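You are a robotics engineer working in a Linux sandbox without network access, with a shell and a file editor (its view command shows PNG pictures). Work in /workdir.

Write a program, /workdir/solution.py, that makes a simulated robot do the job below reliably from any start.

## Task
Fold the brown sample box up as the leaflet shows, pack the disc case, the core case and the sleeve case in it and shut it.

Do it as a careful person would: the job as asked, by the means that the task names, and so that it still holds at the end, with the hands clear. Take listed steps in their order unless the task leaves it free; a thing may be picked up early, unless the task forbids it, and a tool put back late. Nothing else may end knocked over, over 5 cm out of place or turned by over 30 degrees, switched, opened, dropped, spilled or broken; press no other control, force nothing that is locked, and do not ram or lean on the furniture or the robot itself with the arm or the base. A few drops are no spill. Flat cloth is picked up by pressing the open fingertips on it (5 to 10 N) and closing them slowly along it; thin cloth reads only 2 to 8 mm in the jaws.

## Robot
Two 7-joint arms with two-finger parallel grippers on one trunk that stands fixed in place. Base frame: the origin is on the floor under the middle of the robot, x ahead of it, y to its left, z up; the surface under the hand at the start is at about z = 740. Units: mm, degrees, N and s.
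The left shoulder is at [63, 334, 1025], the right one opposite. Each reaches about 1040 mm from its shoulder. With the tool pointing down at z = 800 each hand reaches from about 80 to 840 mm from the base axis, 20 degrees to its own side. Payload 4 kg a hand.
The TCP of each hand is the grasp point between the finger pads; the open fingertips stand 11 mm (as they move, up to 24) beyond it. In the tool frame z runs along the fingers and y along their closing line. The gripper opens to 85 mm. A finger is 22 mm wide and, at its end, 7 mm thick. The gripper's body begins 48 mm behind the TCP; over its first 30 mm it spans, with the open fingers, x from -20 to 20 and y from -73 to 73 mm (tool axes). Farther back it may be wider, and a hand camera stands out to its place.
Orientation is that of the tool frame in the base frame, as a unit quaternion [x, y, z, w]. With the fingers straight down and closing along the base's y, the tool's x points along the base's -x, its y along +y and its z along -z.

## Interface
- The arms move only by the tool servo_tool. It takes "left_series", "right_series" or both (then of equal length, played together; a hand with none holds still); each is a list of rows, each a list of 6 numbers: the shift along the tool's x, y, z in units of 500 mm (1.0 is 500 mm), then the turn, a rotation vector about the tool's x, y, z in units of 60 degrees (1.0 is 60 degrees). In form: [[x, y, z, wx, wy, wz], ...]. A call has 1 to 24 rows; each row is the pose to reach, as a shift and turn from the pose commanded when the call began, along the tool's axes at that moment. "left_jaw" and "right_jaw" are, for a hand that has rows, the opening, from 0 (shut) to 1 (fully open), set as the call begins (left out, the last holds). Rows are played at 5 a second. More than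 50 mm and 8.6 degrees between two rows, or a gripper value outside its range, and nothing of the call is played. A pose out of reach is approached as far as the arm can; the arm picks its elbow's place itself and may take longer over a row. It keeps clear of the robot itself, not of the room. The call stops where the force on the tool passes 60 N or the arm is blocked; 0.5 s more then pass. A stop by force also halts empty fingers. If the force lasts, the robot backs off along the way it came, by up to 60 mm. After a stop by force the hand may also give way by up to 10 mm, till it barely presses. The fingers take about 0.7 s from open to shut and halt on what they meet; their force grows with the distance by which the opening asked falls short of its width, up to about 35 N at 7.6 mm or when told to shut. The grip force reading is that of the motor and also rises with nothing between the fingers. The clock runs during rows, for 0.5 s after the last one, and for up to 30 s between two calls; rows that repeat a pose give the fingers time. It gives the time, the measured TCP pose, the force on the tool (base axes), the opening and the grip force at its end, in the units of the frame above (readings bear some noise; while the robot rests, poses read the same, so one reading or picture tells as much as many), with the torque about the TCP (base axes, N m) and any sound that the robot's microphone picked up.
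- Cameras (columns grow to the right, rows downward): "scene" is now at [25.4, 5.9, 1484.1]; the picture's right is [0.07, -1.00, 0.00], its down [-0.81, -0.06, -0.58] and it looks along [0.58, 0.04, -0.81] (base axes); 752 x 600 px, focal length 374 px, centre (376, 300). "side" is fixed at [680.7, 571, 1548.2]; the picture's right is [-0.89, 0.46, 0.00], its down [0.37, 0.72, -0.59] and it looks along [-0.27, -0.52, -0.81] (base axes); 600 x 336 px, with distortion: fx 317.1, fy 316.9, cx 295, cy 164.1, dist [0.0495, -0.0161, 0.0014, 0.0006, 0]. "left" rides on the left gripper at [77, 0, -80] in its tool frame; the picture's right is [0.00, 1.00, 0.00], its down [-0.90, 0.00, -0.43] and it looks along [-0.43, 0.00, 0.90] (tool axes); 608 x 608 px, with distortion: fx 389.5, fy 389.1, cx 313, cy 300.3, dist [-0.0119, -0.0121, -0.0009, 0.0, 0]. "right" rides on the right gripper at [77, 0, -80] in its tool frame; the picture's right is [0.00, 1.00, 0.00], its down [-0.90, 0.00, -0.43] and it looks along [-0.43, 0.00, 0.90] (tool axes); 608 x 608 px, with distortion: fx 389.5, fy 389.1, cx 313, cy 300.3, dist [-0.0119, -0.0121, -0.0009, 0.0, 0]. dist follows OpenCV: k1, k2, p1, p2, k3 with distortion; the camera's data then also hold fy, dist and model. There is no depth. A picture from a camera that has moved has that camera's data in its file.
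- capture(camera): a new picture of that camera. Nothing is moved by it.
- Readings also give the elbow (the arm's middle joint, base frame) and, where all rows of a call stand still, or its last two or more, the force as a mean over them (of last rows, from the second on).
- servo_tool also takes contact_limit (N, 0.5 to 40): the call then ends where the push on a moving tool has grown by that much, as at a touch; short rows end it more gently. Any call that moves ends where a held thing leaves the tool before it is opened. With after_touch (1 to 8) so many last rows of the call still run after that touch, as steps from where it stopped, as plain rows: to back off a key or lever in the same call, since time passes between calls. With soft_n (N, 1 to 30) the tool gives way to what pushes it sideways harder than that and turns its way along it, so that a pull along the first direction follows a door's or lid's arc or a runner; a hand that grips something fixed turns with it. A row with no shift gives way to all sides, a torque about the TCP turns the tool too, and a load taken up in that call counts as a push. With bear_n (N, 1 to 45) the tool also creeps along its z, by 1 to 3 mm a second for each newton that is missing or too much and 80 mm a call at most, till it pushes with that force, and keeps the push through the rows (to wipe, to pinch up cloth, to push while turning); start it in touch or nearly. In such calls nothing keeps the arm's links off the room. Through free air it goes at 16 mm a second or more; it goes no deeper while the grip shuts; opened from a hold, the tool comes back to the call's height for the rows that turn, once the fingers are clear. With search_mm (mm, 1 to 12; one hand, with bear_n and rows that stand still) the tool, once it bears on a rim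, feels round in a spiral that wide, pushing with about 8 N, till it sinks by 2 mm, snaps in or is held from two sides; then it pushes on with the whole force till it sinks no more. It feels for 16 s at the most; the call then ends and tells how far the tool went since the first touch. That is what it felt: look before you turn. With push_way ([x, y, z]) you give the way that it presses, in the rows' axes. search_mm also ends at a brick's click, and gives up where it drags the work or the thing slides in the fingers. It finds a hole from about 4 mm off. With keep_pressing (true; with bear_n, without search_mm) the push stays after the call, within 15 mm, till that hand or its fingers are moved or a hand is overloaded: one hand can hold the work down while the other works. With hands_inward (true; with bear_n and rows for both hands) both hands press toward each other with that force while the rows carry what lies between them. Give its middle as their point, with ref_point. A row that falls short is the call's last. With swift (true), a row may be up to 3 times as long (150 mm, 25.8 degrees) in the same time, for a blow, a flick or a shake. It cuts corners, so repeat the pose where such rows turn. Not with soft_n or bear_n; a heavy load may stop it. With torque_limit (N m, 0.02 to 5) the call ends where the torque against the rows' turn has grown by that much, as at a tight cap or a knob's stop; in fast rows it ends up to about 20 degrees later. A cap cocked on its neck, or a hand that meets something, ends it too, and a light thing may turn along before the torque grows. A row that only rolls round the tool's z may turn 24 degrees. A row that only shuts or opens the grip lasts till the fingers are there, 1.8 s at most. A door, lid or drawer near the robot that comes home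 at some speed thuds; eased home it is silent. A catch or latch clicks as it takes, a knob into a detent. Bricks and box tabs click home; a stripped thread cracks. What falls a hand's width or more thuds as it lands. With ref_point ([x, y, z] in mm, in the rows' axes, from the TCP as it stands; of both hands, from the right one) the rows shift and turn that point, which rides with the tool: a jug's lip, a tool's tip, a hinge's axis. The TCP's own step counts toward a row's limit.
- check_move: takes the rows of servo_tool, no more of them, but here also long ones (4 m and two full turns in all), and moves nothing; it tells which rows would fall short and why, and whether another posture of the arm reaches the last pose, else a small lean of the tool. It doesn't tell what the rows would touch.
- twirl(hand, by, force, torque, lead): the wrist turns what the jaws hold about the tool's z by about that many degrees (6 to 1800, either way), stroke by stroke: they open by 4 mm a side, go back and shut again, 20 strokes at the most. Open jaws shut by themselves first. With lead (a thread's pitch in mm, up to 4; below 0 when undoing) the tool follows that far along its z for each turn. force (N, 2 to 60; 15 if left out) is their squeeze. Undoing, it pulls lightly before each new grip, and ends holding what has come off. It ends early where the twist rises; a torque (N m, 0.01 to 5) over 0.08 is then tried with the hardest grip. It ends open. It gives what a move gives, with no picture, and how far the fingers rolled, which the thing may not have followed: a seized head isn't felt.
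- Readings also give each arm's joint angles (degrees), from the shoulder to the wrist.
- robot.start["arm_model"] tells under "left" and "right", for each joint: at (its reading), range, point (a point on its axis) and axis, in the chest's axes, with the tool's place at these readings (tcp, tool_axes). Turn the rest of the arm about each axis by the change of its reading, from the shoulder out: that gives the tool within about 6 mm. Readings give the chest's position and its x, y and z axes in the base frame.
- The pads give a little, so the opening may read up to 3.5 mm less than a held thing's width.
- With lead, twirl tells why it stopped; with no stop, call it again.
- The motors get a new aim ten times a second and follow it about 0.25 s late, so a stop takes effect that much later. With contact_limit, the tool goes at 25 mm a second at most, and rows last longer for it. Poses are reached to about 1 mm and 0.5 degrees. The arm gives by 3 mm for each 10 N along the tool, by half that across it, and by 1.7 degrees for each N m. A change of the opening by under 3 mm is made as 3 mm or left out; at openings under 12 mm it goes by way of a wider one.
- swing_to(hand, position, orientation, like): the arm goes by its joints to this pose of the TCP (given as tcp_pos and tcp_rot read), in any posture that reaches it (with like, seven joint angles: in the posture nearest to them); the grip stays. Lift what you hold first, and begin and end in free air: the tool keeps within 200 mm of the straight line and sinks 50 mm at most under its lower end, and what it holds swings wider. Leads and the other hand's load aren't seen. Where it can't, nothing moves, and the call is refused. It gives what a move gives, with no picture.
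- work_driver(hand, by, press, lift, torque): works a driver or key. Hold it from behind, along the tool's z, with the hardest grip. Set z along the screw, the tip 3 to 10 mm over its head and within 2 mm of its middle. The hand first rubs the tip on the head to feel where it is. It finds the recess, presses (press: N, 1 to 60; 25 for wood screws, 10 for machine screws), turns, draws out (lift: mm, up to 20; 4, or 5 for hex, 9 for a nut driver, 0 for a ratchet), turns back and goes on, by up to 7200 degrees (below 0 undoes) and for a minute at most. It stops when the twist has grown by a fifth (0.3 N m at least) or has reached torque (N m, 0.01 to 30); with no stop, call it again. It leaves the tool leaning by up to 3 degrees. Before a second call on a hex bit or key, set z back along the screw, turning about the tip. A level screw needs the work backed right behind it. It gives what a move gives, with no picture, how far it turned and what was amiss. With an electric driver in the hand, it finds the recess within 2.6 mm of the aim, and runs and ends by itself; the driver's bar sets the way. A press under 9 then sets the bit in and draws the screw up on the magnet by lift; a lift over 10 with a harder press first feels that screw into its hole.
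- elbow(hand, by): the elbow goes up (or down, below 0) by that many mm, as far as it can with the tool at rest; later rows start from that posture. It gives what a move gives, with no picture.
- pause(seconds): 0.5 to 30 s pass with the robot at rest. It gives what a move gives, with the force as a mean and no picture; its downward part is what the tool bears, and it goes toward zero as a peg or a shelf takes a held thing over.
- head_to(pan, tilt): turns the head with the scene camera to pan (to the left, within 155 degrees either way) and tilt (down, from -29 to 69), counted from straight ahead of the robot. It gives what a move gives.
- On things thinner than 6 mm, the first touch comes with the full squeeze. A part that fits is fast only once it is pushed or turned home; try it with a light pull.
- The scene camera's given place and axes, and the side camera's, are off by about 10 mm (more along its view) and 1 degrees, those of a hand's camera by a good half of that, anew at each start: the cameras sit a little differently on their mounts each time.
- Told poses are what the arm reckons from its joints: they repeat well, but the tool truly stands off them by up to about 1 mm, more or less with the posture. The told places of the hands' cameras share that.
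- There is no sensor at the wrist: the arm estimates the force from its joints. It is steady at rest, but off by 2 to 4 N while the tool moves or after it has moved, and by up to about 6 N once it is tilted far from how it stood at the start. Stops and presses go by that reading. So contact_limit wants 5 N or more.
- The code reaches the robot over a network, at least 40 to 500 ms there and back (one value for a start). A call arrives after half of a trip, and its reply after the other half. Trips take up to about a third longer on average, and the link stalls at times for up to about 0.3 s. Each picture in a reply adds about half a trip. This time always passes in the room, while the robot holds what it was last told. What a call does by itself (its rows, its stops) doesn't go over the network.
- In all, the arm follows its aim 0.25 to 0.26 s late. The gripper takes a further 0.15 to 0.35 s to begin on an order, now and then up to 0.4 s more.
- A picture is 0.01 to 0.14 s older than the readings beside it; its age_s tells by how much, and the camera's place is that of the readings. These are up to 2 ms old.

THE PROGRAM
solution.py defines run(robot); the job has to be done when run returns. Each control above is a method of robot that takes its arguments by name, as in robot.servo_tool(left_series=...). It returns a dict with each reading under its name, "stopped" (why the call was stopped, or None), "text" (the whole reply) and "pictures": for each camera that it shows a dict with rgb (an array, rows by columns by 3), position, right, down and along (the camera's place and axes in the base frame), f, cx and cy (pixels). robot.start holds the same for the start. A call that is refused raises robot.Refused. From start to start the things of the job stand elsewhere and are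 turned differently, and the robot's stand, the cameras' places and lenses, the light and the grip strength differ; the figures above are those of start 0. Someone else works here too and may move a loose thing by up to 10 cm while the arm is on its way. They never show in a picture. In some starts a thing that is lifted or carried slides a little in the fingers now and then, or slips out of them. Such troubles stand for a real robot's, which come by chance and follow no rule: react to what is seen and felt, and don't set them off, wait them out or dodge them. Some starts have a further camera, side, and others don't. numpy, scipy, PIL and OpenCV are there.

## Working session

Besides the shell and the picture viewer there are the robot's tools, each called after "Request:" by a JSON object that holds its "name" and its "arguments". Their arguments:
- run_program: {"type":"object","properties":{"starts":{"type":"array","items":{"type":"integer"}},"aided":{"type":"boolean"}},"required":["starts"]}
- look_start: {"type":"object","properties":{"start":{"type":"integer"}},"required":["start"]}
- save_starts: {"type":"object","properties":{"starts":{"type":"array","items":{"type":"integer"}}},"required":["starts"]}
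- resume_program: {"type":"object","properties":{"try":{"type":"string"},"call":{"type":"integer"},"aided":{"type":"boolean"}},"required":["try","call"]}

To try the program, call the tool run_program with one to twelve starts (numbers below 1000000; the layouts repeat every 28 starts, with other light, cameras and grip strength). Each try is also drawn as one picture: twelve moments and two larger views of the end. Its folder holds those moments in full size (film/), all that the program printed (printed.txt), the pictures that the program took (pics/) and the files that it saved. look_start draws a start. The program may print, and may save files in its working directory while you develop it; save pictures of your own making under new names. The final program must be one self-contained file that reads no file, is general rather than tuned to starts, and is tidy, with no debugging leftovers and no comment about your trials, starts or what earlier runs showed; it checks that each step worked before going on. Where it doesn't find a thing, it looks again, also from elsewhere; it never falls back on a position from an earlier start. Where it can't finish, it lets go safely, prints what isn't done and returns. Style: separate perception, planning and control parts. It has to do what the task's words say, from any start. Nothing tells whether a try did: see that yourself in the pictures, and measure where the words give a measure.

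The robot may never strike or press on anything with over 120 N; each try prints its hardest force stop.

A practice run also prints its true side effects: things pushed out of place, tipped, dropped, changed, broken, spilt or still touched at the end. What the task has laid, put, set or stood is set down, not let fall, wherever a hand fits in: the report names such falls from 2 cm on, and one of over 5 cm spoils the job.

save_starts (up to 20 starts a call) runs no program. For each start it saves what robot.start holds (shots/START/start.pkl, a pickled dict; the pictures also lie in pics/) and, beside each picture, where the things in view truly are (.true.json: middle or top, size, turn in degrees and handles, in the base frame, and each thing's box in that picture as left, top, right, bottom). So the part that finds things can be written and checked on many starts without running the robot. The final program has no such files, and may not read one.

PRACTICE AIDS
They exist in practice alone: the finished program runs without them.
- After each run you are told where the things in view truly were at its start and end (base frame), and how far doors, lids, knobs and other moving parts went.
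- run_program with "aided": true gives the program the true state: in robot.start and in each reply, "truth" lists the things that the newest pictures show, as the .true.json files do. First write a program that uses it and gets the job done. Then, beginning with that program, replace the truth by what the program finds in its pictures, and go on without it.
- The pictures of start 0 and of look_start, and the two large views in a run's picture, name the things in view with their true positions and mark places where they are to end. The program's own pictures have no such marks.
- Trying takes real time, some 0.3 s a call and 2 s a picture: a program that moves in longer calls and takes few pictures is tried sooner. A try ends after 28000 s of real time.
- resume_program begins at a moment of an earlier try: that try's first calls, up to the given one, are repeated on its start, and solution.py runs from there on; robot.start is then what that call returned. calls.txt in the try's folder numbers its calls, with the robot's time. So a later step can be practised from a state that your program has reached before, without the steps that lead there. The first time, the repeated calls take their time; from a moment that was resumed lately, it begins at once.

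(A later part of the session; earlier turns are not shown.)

Request:
{"name": "run_program", "arguments": {"starts": [2996,2997,2999,3002,3004,3007,3010,3012,3014,3016,3018,3021], "aided": false}}

```text
start 2996: the program ran to its end; ended at 668 s after 292 calls; force stops 0; side effects: none; picture: runs/065_start2996/film.png
truly, at the start (base frame, mm): brown sample box middle [555.0, 137.0, 741.0], turned 159.0 degrees; disc case middle [445.0, 342.0, 750.0], turned 67.0 degrees; brown sample box inside top [554.0, 136.0, 743.0], turned 159.0 degrees; core case middle [683.0, 338.0, 750.0], turned 27.0 degrees; sleeve case middle [471.0, -199.0, 750.0], turned -52.0 degrees; brown sample box lid flap middle [471.0, -79.0, 741.0], turned to 0.0 degrees (shut 90.0, open 0.0); brown sample box lid middle [498.0, -11.0, 741.0], turned to -0.0 degrees (shut 90.0, open 0.0); brown sample box right lid wing middle [392.0, 27.0, 741.0], turned to 0.0 degrees (shut 90.0, open 0.0); brown sample box back wall middle [525.0, 61.0, 741.0], turned to -0.0 degrees (shut 90.0, open 0.0); brown sample box left lid wing middle [601.0, -54.0, 741.0], turned to 0.0 degrees (shut 90.0, open 0.0); brown sample box right back ear middle [412.0, 105.0, 741.0], turned to 0.0 degrees (shut 90.0, open 0.0); brown sample box left back ear middle [639.0, 17.0, 741.0], turned to 0.0 degrees (shut 90.0, open 0.0); brown sample box inner wall middle [602.0, 258.0, 741.0], turned to 0.0 degrees (shut 90.0, open 0.0); brown sample box right front ear middle [472.0, 259.0, 741.0], turned to -0.0 degrees (shut 90.0, open 0.0); brown sample box wall top middle [593.0, 236.0, 741.0], turned to -0.0 degrees (shut 90.0, open 0.0); brown sample box right side middle [441.0, 181.0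, 741.0], turned to 0.0 degrees (shut 90.0, open 0.0)
truly, at the end (base frame, mm): brown sample box middle [471.0, 57.0, 741.0], turned -179.0 degrees; disc case middle [526.0, 54.0, 753.0], turned 0.0 degrees; brown sample box inside top [471.0, 56.0, 743.0], turned -179.0 degrees; core case middle [472.0, 52.0, 753.0], turned 1.0 degrees; sleeve case middle [415.0, 52.0, 753.0], turned 1.0 degrees
truly, parts that move: brown sample box lid flap turns from 90 (shut) to 0 (open) degrees: 0 at the start, 0 to 101.2 on the way, 84.3 at the end; brown sample box lid turns from 90 (shut) to 0 (open) degrees: -0 at the start, -0.1 to 95.1 on the way, 95.1 at the end; brown sample box right lid wing turns from 90 (shut) to 0 (open) degrees: 0 at the start, 0 to 172 on the way, 96.5 at the end; brown sample box back wall turns from 90 (shut) to 0 (open) degrees: -0 at the start, -0.3 to 90.6 on the way, 87.1 at the end; brown sample box left lid wing turns from 90 (shut) to 0 (open) degrees: 0 at the start, 0 to 172 on the way, 96.3 at the end; brown sample box right back ear turns from 90 (shut) to 0 (open) degrees: 0 at the start, -24.4 to 160.7 on the way, 89.5 at the end; brown sample box left back ear turns from 90 (shut) to 0 (open) degrees: 0 at the start, -17.6 to 159.5 on the way, 89.3 at the end; brown sample box inner wall turns from 90 (shut) to 0 (open) degrees: 0 at the start, 0 to 136.1 on the way, 103.1 at the end
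The box is folded, packed and shut.

start 2997: the program ran to its end; ended at 588 s after 250 calls; force stops 0; side effects: none; picture: runs/065_start2997/film.png
truly, at the start (base frame, mm): brown sample box middle [428.0, -18.0, 741.0], turned -81.0 degrees; disc case middle [665.0, 195.0, 750.0], turned 33.0 degrees; brown sample box inside top [430.0, -18.0, 743.0], turned -81.0 degrees; core case middle [500.0, 371.0, 750.0], turned 167.0 degrees; sleeve case middle [469.0, -322.0, 750.0], turned 177.0 degrees; brown sample box right side middle [448.0, -139.0, 741.0], turned to 0.0 degrees (shut 90.0, open 0.0); brown sample box right back ear middle [528.0, -125.0, 741.0], turned to 0.0 degrees (shut 90.0, open 0.0); brown sample box right front ear middle [365.0, -152.0, 741.0], turned to 0.0 degrees (shut 90.0, open 0.0); brown sample box right lid wing middle [606.0, -102.0, 741.0], turned to 0.0 degrees (shut 90.0, open 0.0); brown sample box back wall middle [509.0, -5.0, 741.0], turned to -0.0 degrees (shut 90.0, open 0.0); brown sample box front wall middle [347.0, -32.0, 741.0], turned to -0.0 degrees (shut 90.0, open 0.0); brown sample box lid middle [585.0, 8.0, 741.0], turned to -0.0 degrees (shut 90.0, open 0.0); brown sample box left back ear middle [489.0, 115.0, 741.0], turned to 0.0 degrees (shut 90.0, open 0.0); brown sample box wall top middle [323.0, -35.0, 741.0], turned to -0.0 degrees (shut 90.0, open 0.0); brown sample box left side middle [408.0, 102.0, 741.0], turned to 0.0 degrees (shut 90.0, open 0.0); brown sample box left lid wing middle [569.0, 119.0, 741.0], turned to 0.0 degrees (shut 90.0, open 0.0)
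truly, at the end (base frame, mm): brown sample box middle [466.0, 57.0, 741.0], turned -179.0 degrees; disc case middle [522.0, 54.0, 753.0], turned 0.0 degrees; brown sample box inside top [466.0, 55.0, 743.0], turned -179.0 degrees; core case middle [468.0, 53.0, 753.0], turned -180.0 degrees; sleeve case middle [411.0, 50.0, 753.0], turned -179.0 degrees
truly, parts that move: brown sample box right side turns from 90 (shut) to 0 (open) degrees: 0 at the start, 0 to 144.1 on the way, 89.6 at the end; brown sample box right back ear turns from 90 (shut) to 0 (open) degrees: 0 at the start, -23 to 160.9 on the way, 89.4 at the end; brown sample box right front ear turns from 90 (shut) to 0 (open) degrees: 0 at the start, -23 to 156.6 on the way, 89.5 at the end; brown sample box right lid wing turns from 90 (shut) to 0 (open) degrees: 0 at the start, 0 to 172 on the way, 96.5 at the end; brown sample box back wall turns from 90 (shut) to 0 (open) degrees: -0 at the start, -0.3 to 90.6 on the way, 87.1 at the end; brown sample box front wall turns from 90 (shut) to 0 (open) degrees: -0 at the start, -0.1 to 90.6 on the way, 89.5 at the end; brown sample box lid turns from 90 (shut) to 0 (open) degrees: -0 at the start, -0.1 to 95.2 on the way, 95.2 at the end; brown sample box left back ear turns from 90 (shut) to 0 (open) degrees: 0 at the start, -14.5 to 159.3 on the way, 89.3 at the end
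The box is folded, packed and shut.

start 2999: the program ran to its end; ended at 707 s after 277 calls; force stops 0; side effects: none; picture: runs/065_start2999/film.png
truly, at the start (base frame, mm): brown sample box middle [622.0, 48.0, 741.0], turned 88.0 degrees; disc case middle [379.0, 373.0, 750.0], turned 71.0 degrees; brown sample box inside top [620.0, 48.0, 743.0], turned 88.0 degrees; core case middle [607.0, 266.0, 750.0], turned 144.0 degrees; sleeve case middle [391.0, -277.0, 750.0], turned 142.0 degrees; brown sample box right lid wing middle [464.0, 165.0, 741.0], turned to 0.0 degrees (shut 90.0, open 0.0); brown sample box right back ear middle [545.0, 172.0, 741.0], turned to 0.0 degrees (shut 90.0, open 0.0); brown sample box right side middle [626.0, 170.0, 741.0], turned to 0.0 degrees (shut 90.0, open 0.0); brown sample box left lid wing middle [457.0, -59.0, 741.0], turned to 0.0 degrees (shut 90.0, open 0.0); brown sample box lid middle [463.0, 53.0, 741.0], turned to -0.0 degrees (shut 90.0, open 0.0); brown sample box lid flap middle [390.0, 55.0, 741.0], turned to 0.0 degrees (shut 90.0, open 0.0); brown sample box back wall middle [540.0, 50.0, 741.0], turned to -0.0 degrees (shut 90.0, open 0.0); brown sample box left back ear middle [537.0, -71.0, 741.0], turned to 0.0 degrees (shut 90.0, open 0.0); brown sample box right front ear middle [710.0, 167.0, 741.0], turned to -0.0 degrees (shut 90.0, open 0.0); brown sample box left side middle [618.0, -74.0, 741.0], turned to 0.0 degrees (shut 90.0, open 0.0); brown sample box front wall middle [704.0, 45.0, 741.0], turned to -0.0 degrees (shut 90.0, open 0.0)
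truly, at the end (base frame, mm): brown sample box middle [465.0, 58.0, 741.0], turned 179.0 degrees; disc case middle [520.0, 52.0, 753.0], turned -1.0 degrees; brown sample box inside top [465.0, 56.0, 743.0], turned 179.0 degrees; core case middle [466.0, 53.0, 753.0], turned 180.0 degrees; sleeve case middle [408.0, 55.0, 753.0], turned 179.0 degrees
truly, parts that move: brown sample box right lid wing turns from 90 (shut) to 0 (open) degrees: 0 at the start, 0 to 172 on the way, 97.4 at the end; brown sample box right back ear turns from 90 (shut) to 0 (open) degrees: 0 at the start, -19.7 to 163.8 on the way, 89.4 at the end; brown sample box right side turns from 90 (shut) to 0 (open) degrees: 0 at the start, 0 to 142.9 on the way, 89.5 at the end; brown sample box left lid wing turns from 90 (shut) to 0 (open) degrees: 0 at the start, 0 to 172 on the way, 96.3 at the end; brown sample box lid turns from 90 (shut) to 0 (open) degrees: -0 at the start, -0.4 to 95.2 on the way, 95.2 at the end; brown sample box lid flap turns from 90 (shut) to 0 (open) degrees: 0 at the start, 0 to 105.5 on the way, 84.2 at the end; brown sample box back wall turns from 90 (shut) to 0 (open) degrees: -0 at the start, -0.5 to 90.6 on the way, 87.1 at the end; brown sample box left back ear turns from 90 (shut) to 0 (open) degrees: 0 at the start, -18.4 to 157.8 on the way, 89.3 at the end
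The box is folded, packed and shut.

start 3002: the program ran to its end; ended at 702 s after 281 calls; force stops 0; side effects: none; picture: runs/065_start3002/film.png
truly, at the start (base frame, mm): brown sample box middle [348.0, 76.0, 741.0], turned -14.0 degrees; disc case middle [456.0, 408.0, 750.0], turned 172.0 degrees; brown sample box inside top [349.0, 78.0, 743.0], turned -14.0 degrees; core case middle [285.0, 386.0, 750.0], turned -11.0 degrees; sleeve case middle [279.0, -159.0, 750.0], turned -61.0 degrees; brown sample box front wall middle [329.0, -4.0, 741.0], turned to -0.0 degrees (shut 90.0, open 0.0); brown sample box wall top middle [323.0, -27.0, 741.0], turned to -0.0 degrees (shut 90.0, open 0.0); brown sample box inner wall middle [317.0, -50.0, 741.0], turned to 0.0 degrees (shut 90.0, open 0.0); brown sample box right front ear middle [447.0, -34.0, 741.0], turned to -0.0 degrees (shut 90.0, open 0.0); brown sample box lid flap middle [403.0, 301.0, 741.0], turned to 0.0 degrees (shut 90.0, open 0.0); brown sample box right side middle [467.0, 47.0, 741.0], turned to 0.0 degrees (shut 90.0, open 0.0); brown sample box left front ear middle [210.0, 24.0, 741.0], turned to -0.0 degrees (shut 90.0, open 0.0); brown sample box back wall middle [368.0, 156.0, 741.0], turned to -0.0 degrees (shut 90.0, open 0.0); brown sample box right back ear middle [486.0, 126.0, 741.0], turned to 0.0 degrees (shut 90.0, open 0.0); brown sample box lid middle [386.0, 231.0, 741.0], turned to -0.0 degrees (shut 90.0, open 0.0); brown sample box right lid wing middle [496.0, 207.0, 741.0], turned to 0.0 degrees (shut 90.0, open 0.0)
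truly, at the end (base frame, mm): brown sample box middle [350.0, 57.0, 741.0], turned -180.0 degrees; disc case middle [406.0, 54.0, 753.0], turned -179.0 degrees; brown sample box inside top [350.0, 55.0, 743.0], turned -180.0 degrees; core case middle [351.0, 52.0, 753.0], turned 0.0 degrees; sleeve case middle [296.0, 52.0, 753.0], turned 1.0 degrees
truly, parts that move: brown sample box front wall turns from 90 (shut) to 0 (open) degrees: -0 at the start, -0.1 to 90.6 on the way, 89.3 at the end; brown sample box wall top turns from 90 (shut) to 0 (open) degrees: -0 at the start, -0 to 88.4 on the way, 82.8 at the end; brown sample box inner wall turns from 90 (shut) to 0 (open) degrees: 0 at the start, 0 to 134.5 on the way, 96.1 at the end; brown sample box right front ear turns from 90 (shut) to 0 (open) degrees: -0 at the start, -25.3 to 156 on the way, 89.5 at the end; brown sample box lid flap turns from 90 (shut) to 0 (open) degrees: 0 at the start, 0 to 101.8 on the way, 85.2 at the end; brown sample box right side turns from 90 (shut) to 0 (open) degrees: 0 at the start, 0 to 145 on the way, 88.7 at the end; brown sample box left front ear turns from 90 (shut) to 0 (open) degrees: -0 at the start, -24.2 to 155.6 on the way, 89.5 at the end; brown sample box back wall turns from 90 (shut) to 0 (open) degrees: -0 at the start, -0.7 to 90.6 on the way, 88.1 at the end
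The box is folded, packed and shut.

start 3004: the program ran to its end; ended at 651 s after 302 calls; force stops 0; side effects: none; picture: runs/065_start3004/film.png
truly, at the start (base frame, mm): brown sample box middle [439.0, -11.0, 741.0], turned -112.0 degrees; disc case middle [413.0, 205.0, 750.0], turned -142.0 degrees; brown sample box inside top [441.0, -12.0, 743.0], turned -112.0 degrees; core case middle [747.0, 169.0, 750.0], turned 98.0 degrees; sleeve case middle [467.0, -248.0, 750.0], turned 66.0 degrees; brown sample box left front ear middle [408.0, 133.0, 741.0], turned to -0.0 degrees (shut 90.0, open 0.0); brown sample box left side middle [486.0, 102.0, 741.0], turned to 0.0 degrees (shut 90.0, open 0.0); brown sample box right back ear middle [469.0, -155.0, 741.0], turned to 0.0 degrees (shut 90.0, open 0.0); brown sample box right side middle [393.0, -124.0, 741.0], turned to 0.0 degrees (shut 90.0, open 0.0); brown sample box right lid wing middle [547.0, -176.0, 741.0], turned to 0.0 degrees (shut 90.0, open 0.0); brown sample box right front ear middle [316.0, -92.0, 741.0], turned to -0.0 degrees (shut 90.0, open 0.0); brown sample box front wall middle [363.0, 20.0, 741.0], turned to -0.0 degrees (shut 90.0, open 0.0); brown sample box wall top middle [341.0, 29.0, 741.0], turned to -0.0 degrees (shut 90.0, open 0.0); brown sample box left back ear middle [561.0, 71.0, 741.0], turned to 0.0 degrees (shut 90.0, open 0.0); brown sample box inner wall middle [319.0, 38.0, 741.0], turned to -0.0 degrees (shut 90.0, open 0.0); brown sample box back wall middle [516.0, -42.0, 741.0], turned to -0.0 degrees (shut 90.0, open 0.0)
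truly, at the end (base frame, mm): brown sample box middle [465.0, 54.0, 741.0], turned 180.0 degrees; disc case middle [521.0, 49.0, 753.0], turned 179.0 degrees; brown sample box inside top [465.0, 53.0, 743.0], turned 180.0 degrees; core case middle [465.0, 49.0, 753.0], turned 180.0 degrees; sleeve case middle [409.0, 50.0, 753.0], turned -1.0 degrees
truly, parts that move: brown sample box left front ear turns from 90 (shut) to 0 (open) degrees: -0 at the start, -24.5 to 154 on the way, 89.5 at the end; brown sample box left side turns from 90 (shut) to 0 (open) degrees: 0 at the start, 0 to 144.7 on the way, 89.3 at the end; brown sample box right back ear turns from 90 (shut) to 0 (open) degrees: 0 at the start, -20.3 to 162.2 on the way, 89.3 at the end; brown sample box right side turns from 90 (shut) to 0 (open) degrees: 0 at the start, 0 to 143.1 on the way, 89.3 at the end; brown sample box right lid wing turns from 90 (shut) to 0 (open) degrees: 0 at the start, 0 to 172 on the way, 96.6 at the end; brown sample box right front ear turns from 90 (shut) to 0 (open) degrees: -0 at the start, -20.3 to 158.2 on the way, 89.5 at the end; brown sample box front wall turns from 90 (shut) to 0 (open) degrees: -0 at the start, -0.1 to 90.6 on the way, 89.4 at the end; brown sample box wall top turns from 90 (shut) to 0 (open) degrees: -0 at the start, -0 to 88 on the way, 78.1 at the end
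The box is folded, packed and shut.

start 3007: the program ran to its end; ended at 727 s after 278 calls; force stops 0; side effects: none; picture: runs/065_start3007/film.png
truly, at the start (base frame, mm): brown sample box middle [391.0, -90.0, 741.0], turned -66.0 degrees; disc case middle [337.0, 262.0, 750.0], turned -118.0 degrees; brown sample box inside top [393.0, -90.0, 743.0], turned -66.0 degrees; core case middle [449.0, 159.0, 750.0], turned -56.0 degrees; sleeve case middle [539.0, -279.0, 750.0], turned 180.0 degrees; brown sample box left lid wing middle [493.0, 78.0, 741.0], turned to 0.0 degrees (shut 90.0, open 0.0); brown sample box right side middle [441.0, -202.0, 741.0], turned to 0.0 degrees (shut 90.0, open 0.0); brown sample box left back ear middle [416.0, 54.0, 741.0], turned to 0.0 degrees (shut 90.0, open 0.0); brown sample box right front ear middle [365.0, -236.0, 741.0], turned to -0.0 degrees (shut 90.0, open 0.0); brown sample box right back ear middle [516.0, -168.0, 741.0], turned to 0.0 degrees (shut 90.0, open 0.0); brown sample box lid flap middle [603.0, 4.0, 741.0], turned to 0.0 degrees (shut 90.0, open 0.0); brown sample box lid middle [537.0, -25.0, 741.0], turned to -0.0 degrees (shut 90.0, open 0.0); brown sample box right lid wing middle [585.0, -126.0, 741.0], turned to 0.0 degrees (shut 90.0, open 0.0); brown sample box left side middle [341.0, 21.0, 741.0], turned to 0.0 degrees (shut 90.0, open 0.0); brown sample box back wall middle [466.0, -57.0, 741.0], turned to -0.0 degrees (shut 90.0, open 0.0); brown sample box front wall middle [316.0, -124.0, 741.0], turned to -0.0 degrees (shut 90.0, open 0.0)
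truly, at the end (base frame, mm): brown sample box middle [429.0, 50.0, 741.0], turned 180.0 degrees; disc case middle [484.0, 45.0, 753.0], turned 180.0 degrees; brown sample box inside top [429.0, 49.0, 743.0], turned 180.0 degrees; core case middle [430.0, 44.0, 753.0], turned 0.0 degrees; sleeve case middle [374.0, 45.0, 753.0], turned 180.0 degrees
truly, parts that move: brown sample box left lid wing turns from 90 (shut) to 0 (open) degrees: 0 at the start, 0 to 172 on the way, 96.5 at the end; brown sample box right side turns from 90 (shut) to 0 (open) degrees: 0 at the start, 0 to 143.6 on the way, 88.2 at the end; brown sample box left back ear turns from 90 (shut) to 0 (open) degrees: 0 at the start, -19.2 to 157.5 on the way, 89.3 at the end; brown sample box right front ear turns from 90 (shut) to 0 (open) degrees: -0 at the start, -21.5 to 158.3 on the way, 89.5 at the end; brown sample box right back ear turns from 90 (shut) to 0 (open) degrees: 0 at the start, -21.5 to 159.1 on the way, 90.1 at the end; brown sample box lid flap turns from 90 (shut) to 0 (open) degrees: 0 at the start, 0 to 99.4 on the way, 85.3 at the end; brown sample box lid turns from 90 (shut) to 0 (open) degrees: -0 at the start, -0.1 to 94.3 on the way, 94.3 at the end; brown sample box right lid wing turns from 90 (shut) to 0 (open) degrees: 0 at the start, 0 to 172 on the way, 97.7 at the end
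The box is folded, packed and shut.

start 3010: the program ran to its end; ended at 716 s after 279 calls; force stops 0; side effects: none; picture: runs/065_start3010/film.png
truly, at the start (base frame, mm): brown sample box middle [521.0, 19.0, 741.0], turned 33.0 degrees; disc case middle [362.0, 279.0, 750.0], turned -28.0 degrees; brown sample box inside top [520.0, 20.0, 743.0], turned 33.0 degrees; core case middle [514.0, 343.0, 750.0], turned -85.0 degrees; sleeve case middle [299.0, -123.0, 750.0], turned 10.0 degrees; brown sample box right lid wing middle [527.0, 216.0, 741.0], turned to 0.0 degrees (shut 90.0, open 0.0); brown sample box left side middle [419.0, -48.0, 741.0], turned to 0.0 degrees (shut 90.0, open 0.0); brown sample box left back ear middle [375.0, 20.0, 741.0], turned to 0.0 degrees (shut 90.0, open 0.0); brown sample box lid flap middle [395.0, 213.0, 741.0], turned to 0.0 degrees (shut 90.0, open 0.0); brown sample box left front ear middle [465.0, -118.0, 741.0], turned to -0.0 degrees (shut 90.0, open 0.0); brown sample box left lid wing middle [339.0, 93.0, 741.0], turned to 0.0 degrees (shut 90.0, open 0.0); brown sample box back wall middle [476.0, 88.0, 741.0], turned to -0.0 degrees (shut 90.0, open 0.0); brown sample box right back ear middle [579.0, 154.0, 741.0], turned to 0.0 degrees (shut 90.0, open 0.0); brown sample box lid middle [434.0, 152.0, 741.0], turned to -0.0 degrees (shut 90.0, open 0.0); brown sample box front wall middle [566.0, -50.0, 741.0], turned to -0.0 degrees (shut 90.0, open 0.0); brown sample box wall top middle [579.0, -70.0, 741.0], turned to -0.0 degrees (shut 90.0, open 0.0)
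truly, at the end (base frame, mm): brown sample box middle [426.0, 55.0, 741.0], turned 179.0 degrees; disc case middle [480.0, 48.0, 753.0], turned -1.0 degrees; brown sample box inside top [426.0, 54.0, 743.0], turned 179.0 degrees; core case middle [425.0, 50.0, 753.0], turned 178.0 degrees; sleeve case middle [371.0, 51.0, 753.0], turned -1.0 degrees
truly, parts that move: brown sample box right lid wing turns from 90 (shut) to 0 (open) degrees: 0 at the start, 0 to 172 on the way, 97.5 at the end; brown sample box left side turns from 90 (shut) to 0 (open) degrees: 0 at the start, 0 to 144.6 on the way, 89.5 at the end; brown sample box left back ear turns from 90 (shut) to 0 (open) degrees: 0 at the start, -24.2 to 159.1 on the way, 89.3 at the end; brown sample box lid flap turns from 90 (shut) to 0 (open) degrees: 0 at the start, 0 to 99 on the way, 84.7 at the end; brown sample box left front ear turns from 90 (shut) to 0 (open) degrees: -0 at the start, -24.3 to 155.6 on the way, 89.5 at the end; brown sample box left lid wing turns from 90 (shut) to 0 (open) degrees: 0 at the start, 0 to 172 on the way, 95.9 at the end; brown sample box back wall turns from 90 (shut) to 0 (open) degrees: -0 at the start, -0.3 to 90.6 on the way, 87.6 at the end; brown sample box right back ear turns from 90 (shut) to 0 (open) degrees: 0 at the start, -27.1 to 158.6 on the way, 89.3 at the end
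The box is folded, packed and shut.

start 3012: the program ran to its end; ended at 767 s after 312 calls; force stops 0; side effects: none; picture: runs/065_start3012/film.png
truly, at the start (base frame, mm): brown sample box middle [382.0, -20.0, 741.0], turned 164.0 degrees; disc case middle [292.0, 299.0, 750.0], turned 129.0 degrees; brown sample box inside top [381.0, -21.0, 743.0], turned 164.0 degrees; core case middle [474.0, 217.0, 750.0], turned 109.0 degrees; sleeve case middle [370.0, -326.0, 750.0], turned -88.0 degrees; brown sample box left back ear middle [477.0, -131.0, 741.0], turned to 0.0 degrees (shut 90.0, open 0.0); brown sample box left lid wing middle [446.0, -206.0, 741.0], turned to 0.0 degrees (shut 90.0, open 0.0); brown sample box back wall middle [359.0, -99.0, 741.0], turned to -0.0 degrees (shut 90.0, open 0.0); brown sample box lid middle [339.0, -173.0, 741.0], turned to -0.0 degrees (shut 90.0, open 0.0); brown sample box left side middle [499.0, -53.0, 741.0], turned to 0.0 degrees (shut 90.0, open 0.0); leaflet middle [693.0, 65.0, 873.0], turned -77.0 degrees; brown sample box lid flap middle [319.0, -243.0, 741.0], turned to 0.0 degrees (shut 90.0, open 0.0); brown sample box inner wall middle [417.0, 105.0, 741.0], turned to 0.0 degrees (shut 90.0, open 0.0); brown sample box wall top middle [411.0, 82.0, 741.0], turned to -0.0 degrees (shut 90.0, open 0.0); brown sample box left front ear middle [522.0, 28.0, 741.0], turned to -0.0 degrees (shut 90.0, open 0.0); brown sample box front wall middle [404.0, 59.0, 741.0], turned to -0.0 degrees (shut 90.0, open 0.0)
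truly, at the end (base frame, mm): brown sample box middle [361.0, 37.0, 741.0], turned -180.0 degrees; disc case middle [414.0, 33.0, 753.0], turned 0.0 degrees; brown sample box inside top [361.0, 35.0, 743.0], turned -180.0 degrees; core case middle [361.0, 32.0, 753.0], turned 0.0 degrees; sleeve case middle [305.0, 32.0, 753.0], turned -180.0 degrees
truly, parts that move: brown sample box left back ear turns from 90 (shut) to 0 (open) degrees: 0 at the start, -21.3 to 160.8 on the way, 89.3 at the end; brown sample box left lid wing turns from 90 (shut) to 0 (open) degrees: 0 at the start, 0 to 172 on the way, 96.4 at the end; brown sample box back wall turns from 90 (shut) to 0 (open) degrees: -0 at the start, -0.5 to 90.6 on the way, 87.6 at the end; brown sample box lid turns from 90 (shut) to 0 (open) degrees: -0 at the start, -0.1 to 94.1 on the way, 94.1 at the end; brown sample box left side turns from 90 (shut) to 0 (open) degrees: 0 at the start, 0 to 143.5 on the way, 89.3 at the end; brown sample box lid flap turns from 90 (shut) to 0 (open) degrees: 0 at the start, 0 to 103.6 on the way, 85.5 at the end; brown sample box inner wall turns from 90 (shut) to 0 (open) degrees: 0 at the start, 0 to 135.3 on the way, 99.3 at the end; brown sample box wall top turns from 90 (shut) to 0 (open) degrees: -0 at the start, -0 to 88.4 on the way, 79.6 at the end
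The box is folded, packed and shut.

start 3014: the program ran to its end; ended at 727 s after 306 calls; force stops 0; side effects: none; picture: runs/065_start3014/film.png
truly, at the start (base frame, mm): brown sample box middle [377.0, 119.0, 741.0], turned -100.0 degrees; disc case middle [451.0, 303.0, 750.0], turned 169.0 degrees; brown sample box inside top [379.0, 119.0, 743.0], turned -100.0 degrees; core case middle [543.0, 305.0, 750.0], turned 137.0 degrees; sleeve case middle [410.0, -250.0, 750.0], turned 107.0 degrees; brown sample box right lid wing middle [518.0, -18.0, 741.0], turned to 0.0 degrees (shut 90.0, open 0.0); brown sample box right back ear middle [437.0, -14.0, 741.0], turned to 0.0 degrees (shut 90.0, open 0.0); brown sample box lid middle [534.0, 93.0, 741.0], turned to -0.0 degrees (shut 90.0, open 0.0); brown sample box lid flap middle [606.0, 80.0, 741.0], turned to 0.0 degrees (shut 90.0, open 0.0); brown sample box right side middle [356.0, -1.0, 741.0], turned to 0.0 degrees (shut 90.0, open 0.0); brown sample box left back ear middle [478.0, 226.0, 741.0], turned to 0.0 degrees (shut 90.0, open 0.0); brown sample box back wall middle [458.0, 106.0, 741.0], turned to -0.0 degrees (shut 90.0, open 0.0); brown sample box left lid wing middle [555.0, 203.0, 741.0], turned to 0.0 degrees (shut 90.0, open 0.0); brown sample box left side middle [398.0, 240.0, 741.0], turned to 0.0 degrees (shut 90.0, open 0.0); brown sample box right front ear middle [274.0, 13.0, 741.0], turned to -0.0 degrees (shut 90.0, open 0.0); brown sample box left front ear middle [315.0, 254.0, 741.0], turned to 0.0 degrees (shut 90.0, open 0.0)
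truly, at the end (base frame, mm): brown sample box middle [431.0, 56.0, 741.0], turned 180.0 degrees; disc case middle [491.0, 51.0, 753.0], turned 180.0 degrees; brown sample box inside top [431.0, 54.0, 743.0], turned 180.0 degrees; core case middle [433.0, 51.0, 753.0], turned 180.0 degrees
truly, parts that move: brown sample box right lid wing turns from 90 (shut) to 0 (open) degrees: 0 at the start, 0 to 172 on the way, 97.1 at the end; brown sample box right back ear turns from 90 (shut) to 0 (open) degrees: 0 at the start, -26 to 158.8 on the way, 89.8 at the end; brown sample box lid turns from 90 (shut) to 0 (open) degrees: -0 at the start, -0.1 to 94.9 on the way, 94.9 at the end; brown sample box lid flap turns from 90 (shut) to 0 (open) degrees: 0 at the start, 0 to 101.5 on the way, 84.6 at the end; brown sample box right side turns from 90 (shut) to 0 (open) degrees: 0 at the start, 0 to 145.2 on the way, 88.4 at the end; brown sample box left back ear turns from 90 (shut) to 0 (open) degrees: 0 at the start, -26.6 to 160.2 on the way, 89.3 at the end; brown sample box back wall turns from 90 (shut) to 0 (open) degrees: -0 at the start, -0.3 to 90.6 on the way, 87.3 at the end; brown sample box left lid wing turns from 90 (shut) to 0 (open) degrees: 0 at the start, 0 to 172 on the way, 96.3 at the end
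The box is folded, packed and shut.

start 3016: the program ran to its end; ended at 660 s after 297 calls; force stops 0; side effects: none; picture: runs/065_start3016/film.png
truly, at the start (base frame, mm): brown sample box middle [397.0, 122.0, 741.0], turned -85.0 degrees; disc case middle [436.0, 339.0, 750.0], turned -3.0 degrees; brown sample box inside top [398.0, 122.0, 743.0], turned -85.0 degrees; core case middle [557.0, 346.0, 750.0], turned -132.0 degrees; sleeve case middle [378.0, -147.0, 750.0], turned -53.0 degrees; brown sample box right side middle [408.0, 0.0, 741.0], turned to 0.0 degrees (shut 90.0, open 0.0); brown sample box right front ear middle [324.0, -7.0, 741.0], turned to -0.0 degrees (shut 90.0, open 0.0); brown sample box right back ear middle [489.0, 8.0, 741.0], turned to 0.0 degrees (shut 90.0, open 0.0); brown sample box front wall middle [315.0, 114.0, 741.0], turned to -0.0 degrees (shut 90.0, open 0.0); brown sample box wall top middle [291.0, 112.0, 741.0], turned to -0.0 degrees (shut 90.0, open 0.0); brown sample box inner wall middle [268.0, 110.0, 741.0], turned to 0.0 degrees (shut 90.0, open 0.0); brown sample box back wall middle [479.0, 129.0, 741.0], turned to -0.0 degrees (shut 90.0, open 0.0); brown sample box right lid wing middle [568.0, 25.0, 741.0], turned to 0.0 degrees (shut 90.0, open 0.0); brown sample box lid middle [555.0, 137.0, 741.0], turned to -0.0 degrees (shut 90.0, open 0.0); brown sample box left back ear middle [467.0, 251.0, 741.0], turned to 0.0 degrees (shut 90.0, open 0.0); brown sample box left side middle [385.0, 244.0, 741.0], turned to 0.0 degrees (shut 90.0, open 0.0)
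truly, at the end (base frame, mm): brown sample box middle [391.0, 53.0, 741.0], turned 176.0 degrees; disc case middle [448.0, 43.0, 753.0], turned -4.0 degrees; brown sample box inside top [391.0, 51.0, 743.0], turned 176.0 degrees; core case middle [394.0, 47.0, 753.0], turned 176.0 degrees; sleeve case middle [336.0, 50.0, 753.0], turned -4.0 degrees
truly, parts that move: brown sample box right side turns from 90 (shut) to 0 (open) degrees: 0 at the start, 0 to 144.4 on the way, 89.3 at the end; brown sample box right front ear turns from 90 (shut) to 0 (open) degrees: -0 at the start, -23.7 to 155.1 on the way, 89.5 at the end; brown sample box right back ear turns from 90 (shut) to 0 (open) degrees: 0 at the start, -23.7 to 158.8 on the way, 89.5 at the end; brown sample box front wall turns from 90 (shut) to 0 (open) degrees: -0 at the start, -0.1 to 90.7 on the way, 89.4 at the end; brown sample box wall top turns from 90 (shut) to 0 (open) degrees: -0 at the start, -0 to 88.6 on the way, 78 at the end; brown sample box inner wall turns from 90 (shut) to 0 (open) degrees: 0 at the start, 0 to 135.6 on the way, 100.8 at the end; brown sample box back wall turns from 90 (shut) to 0 (open) degrees: -0 at the start, -0.3 to 90.6 on the way, 88.1 at the end; brown sample box right lid wing turns from 90 (shut) to 0 (open) degrees: 0 at the start, 0 to 172 on the way, 96.3 at the end
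The box is folded, packed and shut.

start 3018: the program ran to its end; ended at 657 s after 266 calls; force stops 0; side effects: none; picture: runs/065_start3018/film.png
truly, at the start (base frame, mm): brown sample box middle [367.0, -102.0, 741.0], turned -80.0 degrees; disc case middle [674.0, 235.0, 750.0], turned 5.0 degrees; brown sample box inside top [368.0, -102.0, 743.0], turned -80.0 degrees; core case middle [404.0, 116.0, 750.0], turned 39.0 degrees; sleeve case middle [442.0, -334.0, 750.0], turned -64.0 degrees; brown sample box left back ear middle [426.0, 32.0, 741.0], turned to 0.0 degrees (shut 90.0, open 0.0); brown sample box left lid wing middle [507.0, 36.0, 741.0], turned to 0.0 degrees (shut 90.0, open 0.0); brown sample box right side middle [387.0, -222.0, 741.0], turned to 0.0 degrees (shut 90.0, open 0.0); brown sample box right back ear middle [468.0, -208.0, 741.0], turned to 0.0 degrees (shut 90.0, open 0.0); brown sample box left side middle [346.0, 18.0, 741.0], turned to 0.0 degrees (shut 90.0, open 0.0); brown sample box back wall middle [448.0, -88.0, 741.0], turned to -0.0 degrees (shut 90.0, open 0.0); brown sample box right front ear middle [305.0, -236.0, 741.0], turned to 0.0 degrees (shut 90.0, open 0.0); brown sample box right lid wing middle [545.0, -185.0, 741.0], turned to 0.0 degrees (shut 90.0, open 0.0); brown sample box lid middle [524.0, -75.0, 741.0], turned to -0.0 degrees (shut 90.0, open 0.0); brown sample box front wall middle [286.0, -116.0, 741.0], turned to -0.0 degrees (shut 90.0, open 0.0); brown sample box wall top middle [262.0, -120.0, 741.0], turned to -0.0 degrees (shut 90.0, open 0.0)
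truly, at the end (base frame, mm): brown sample box middle [431.0, 58.0, 741.0], turned -180.0 degrees; disc case middle [487.0, 53.0, 753.0], turned 0.0 degrees; brown sample box inside top [431.0, 56.0, 743.0], turned -180.0 degrees; core case middle [431.0, 52.0, 753.0], turned 0.0 degrees; sleeve case middle [375.0, 52.0, 753.0], turned 1.0 degrees
truly, parts that move: brown sample box left back ear turns from 90 (shut) to 0 (open) degrees: 0 at the start, -18.1 to 159.8 on the way, 89.3 at the end; brown sample box left lid wing turns from 90 (shut) to 0 (open) degrees: 0 at the start, 0 to 172 on the way, 96.5 at the end; brown sample box right side turns from 90 (shut) to 0 (open) degrees: 0 at the start, 0 to 145.1 on the way, 88.3 at the end; brown sample box right back ear turns from 90 (shut) to 0 (open) degrees: 0 at the start, -25.7 to 159.3 on the way, 89.3 at the end; brown sample box left side turns from 90 (shut) to 0 (open) degrees: 0 at the start, 0 to 142.3 on the way, 89.5 at the end; brown sample box back wall turns from 90 (shut) to 0 (open) degrees: -0 at the start, -0.3 to 90.6 on the way, 87.3 at the end; brown sample box right front ear turns from 90 (shut) to 0 (open) degrees: 0 at the start, -25.7 to 155.8 on the way, 89.5 at the end; brown sample box right lid wing turns from 90 (shut) to 0 (open) degrees: 0 at the start, 0 to 172 on the way, 97.4 at the end
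The box is folded, packed and shut.

start 3021: the program ran to its end; ended at 631 s after 291 calls; force stops 0; side effects: none; picture: runs/065_start3021/film.png
truly, at the start (base frame, mm): brown sample box middle [552.0, -38.0, 741.0], turned 15.0 degrees; disc case middle [556.0, 297.0, 750.0], turned -176.0 degrees; brown sample box inside top [551.0, -37.0, 743.0], turned 15.0 degrees; core case middle [406.0, 299.0, 750.0], turned -138.0 degrees; sleeve case middle [457.0, -368.0, 750.0], turned 30.0 degrees; brown sample box left front ear middle [457.0, -152.0, 741.0], turned to -0.0 degrees (shut 90.0, open 0.0); brown sample box left side middle [434.0, -71.0, 741.0], turned to 0.0 degrees (shut 90.0, open 0.0); brown sample box lid flap middle [490.0, 185.0, 741.0], turned to 0.0 degrees (shut 90.0, open 0.0); brown sample box front wall middle [574.0, -118.0, 741.0], turned to -0.0 degrees (shut 90.0, open 0.0); brown sample box wall top middle [580.0, -141.0, 741.0], turned to -0.0 degrees (shut 90.0, open 0.0); brown sample box left lid wing middle [401.0, 88.0, 741.0], turned to 0.0 degrees (shut 90.0, open 0.0); brown sample box inner wall middle [586.0, -163.0, 741.0], turned to 0.0 degrees (shut 90.0, open 0.0); brown sample box lid middle [510.0, 115.0, 741.0], turned to -0.0 degrees (shut 90.0, open 0.0); brown sample box left back ear middle [413.0, 8.0, 741.0], turned to 0.0 degrees (shut 90.0, open 0.0); brown sample box back wall middle [530.0, 41.0, 741.0], turned to -0.0 degrees (shut 90.0, open 0.0); brown sample box right lid wing middle [617.0, 147.0, 741.0], turned to 0.0 degrees (shut 90.0, open 0.0)
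truly, at the end (base frame, mm): brown sample box middle [429.0, 52.0, 741.0], turned 179.0 degrees; disc case middle [485.0, 46.0, 753.0], turned 180.0 degrees; brown sample box inside top [429.0, 50.0, 743.0], turned 179.0 degrees; core case middle [431.0, 47.0, 753.0], turned 179.0 degrees; sleeve case middle [374.0, 48.0, 753.0], turned -1.0 degrees
truly, parts that move: brown sample box left front ear turns from 90 (shut) to 0 (open) degrees: -0 at the start, -17.8 to 157 on the way, 89.5 at the end; brown sample box left side turns from 90 (shut) to 0 (open) degrees: 0 at the start, 0 to 142.2 on the way, 89.5 at the end; brown sample box lid flap turns from 90 (shut) to 0 (open) degrees: 0 at the start, 0 to 100.2 on the way, 84.8 at the end; brown sample box front wall turns from 90 (shut) to 0 (open) degrees: -0 at the start, -0.1 to 90.6 on the way, 89.3 at the end; brown sample box wall top turns from 90 (shut) to 0 (open) degrees: -0 at the start, -0 to 87.4 on the way, 82.7 at the end; brown sample box left lid wing turns from 90 (shut) to 0 (open) degrees: 0 at the start, 0 to 172 on the way, 96.1 at the end; brown sample box inner wall turns from 90 (shut) to 0 (open) degrees: 0 at the start, 0 to 134.5 on the way, 96.3 at the end; brown sample box lid turns from 90 (shut) to 0 (open) degrees: -0 at the start, -0.1 to 94.7 on the way, 94.7 at the end
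The box is folded, packed and shut.
```

```bash
cd /workdir && md5sum solution.py && wc -l solution.py && ls runs | grep '^065' && ls runs/065_start3014 runs/065_start3014/film && ls runs/065_start3014/pics | wc -l && cat runs/065_start3014/printed.txt && head -30 runs/065_start3014/calls.txt
```

```text
062af1facd807991de825eeb34470653  solution.py
1834 solution.py
065_start2996
065_start2997
065_start2999
065_start3002
065_start3004
065_start3007
065_start3010
065_start3012
065_start3014
065_start3016
065_start3018
065_start3021
runs/065_start3014:
calls.txt
film
film.png
pics
printed.txt
solution.py

runs/065_start3014/film:
00_0s.png
01_20s.png
02_63s.png
03_86s.png
04_108s.png
05_147s.png
06_223s.png
07_288s.png
08_363s.png
09_454s.png
10_640s.png
11_727s.png
128
The box is folded, packed and shut.
1 5.5 s servo_tool
2 7.5 s servo_tool
3 8.9 s head_to
4 9.2 s capture
5 13.9 s servo_tool
6 14.2 s capture
7 14.6 s capture
8 20.0 s servo_tool
9 20.3 s capture
10 20.7 s capture
11 24.1 s servo_tool
12 24.4 s capture
13 24.8 s capture
14 31.3 s servo_tool
15 31.6 s capture
16 33.3 s servo_tool
17 35.9 s servo_tool
18 38.1 s servo_tool
19 40.2 s servo_tool
20 40.5 s capture
21 41.7 s servo_tool
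22 43.5 s servo_tool
23 45.7 s servo_tool
24 47.1 s servo_tool
25 50.6 s servo_tool
26 50.9 s capture
27 51.3 s capture
28 54.6 s servo_tool
29 54.9 s capture
30 56.7 s servo_tool
```

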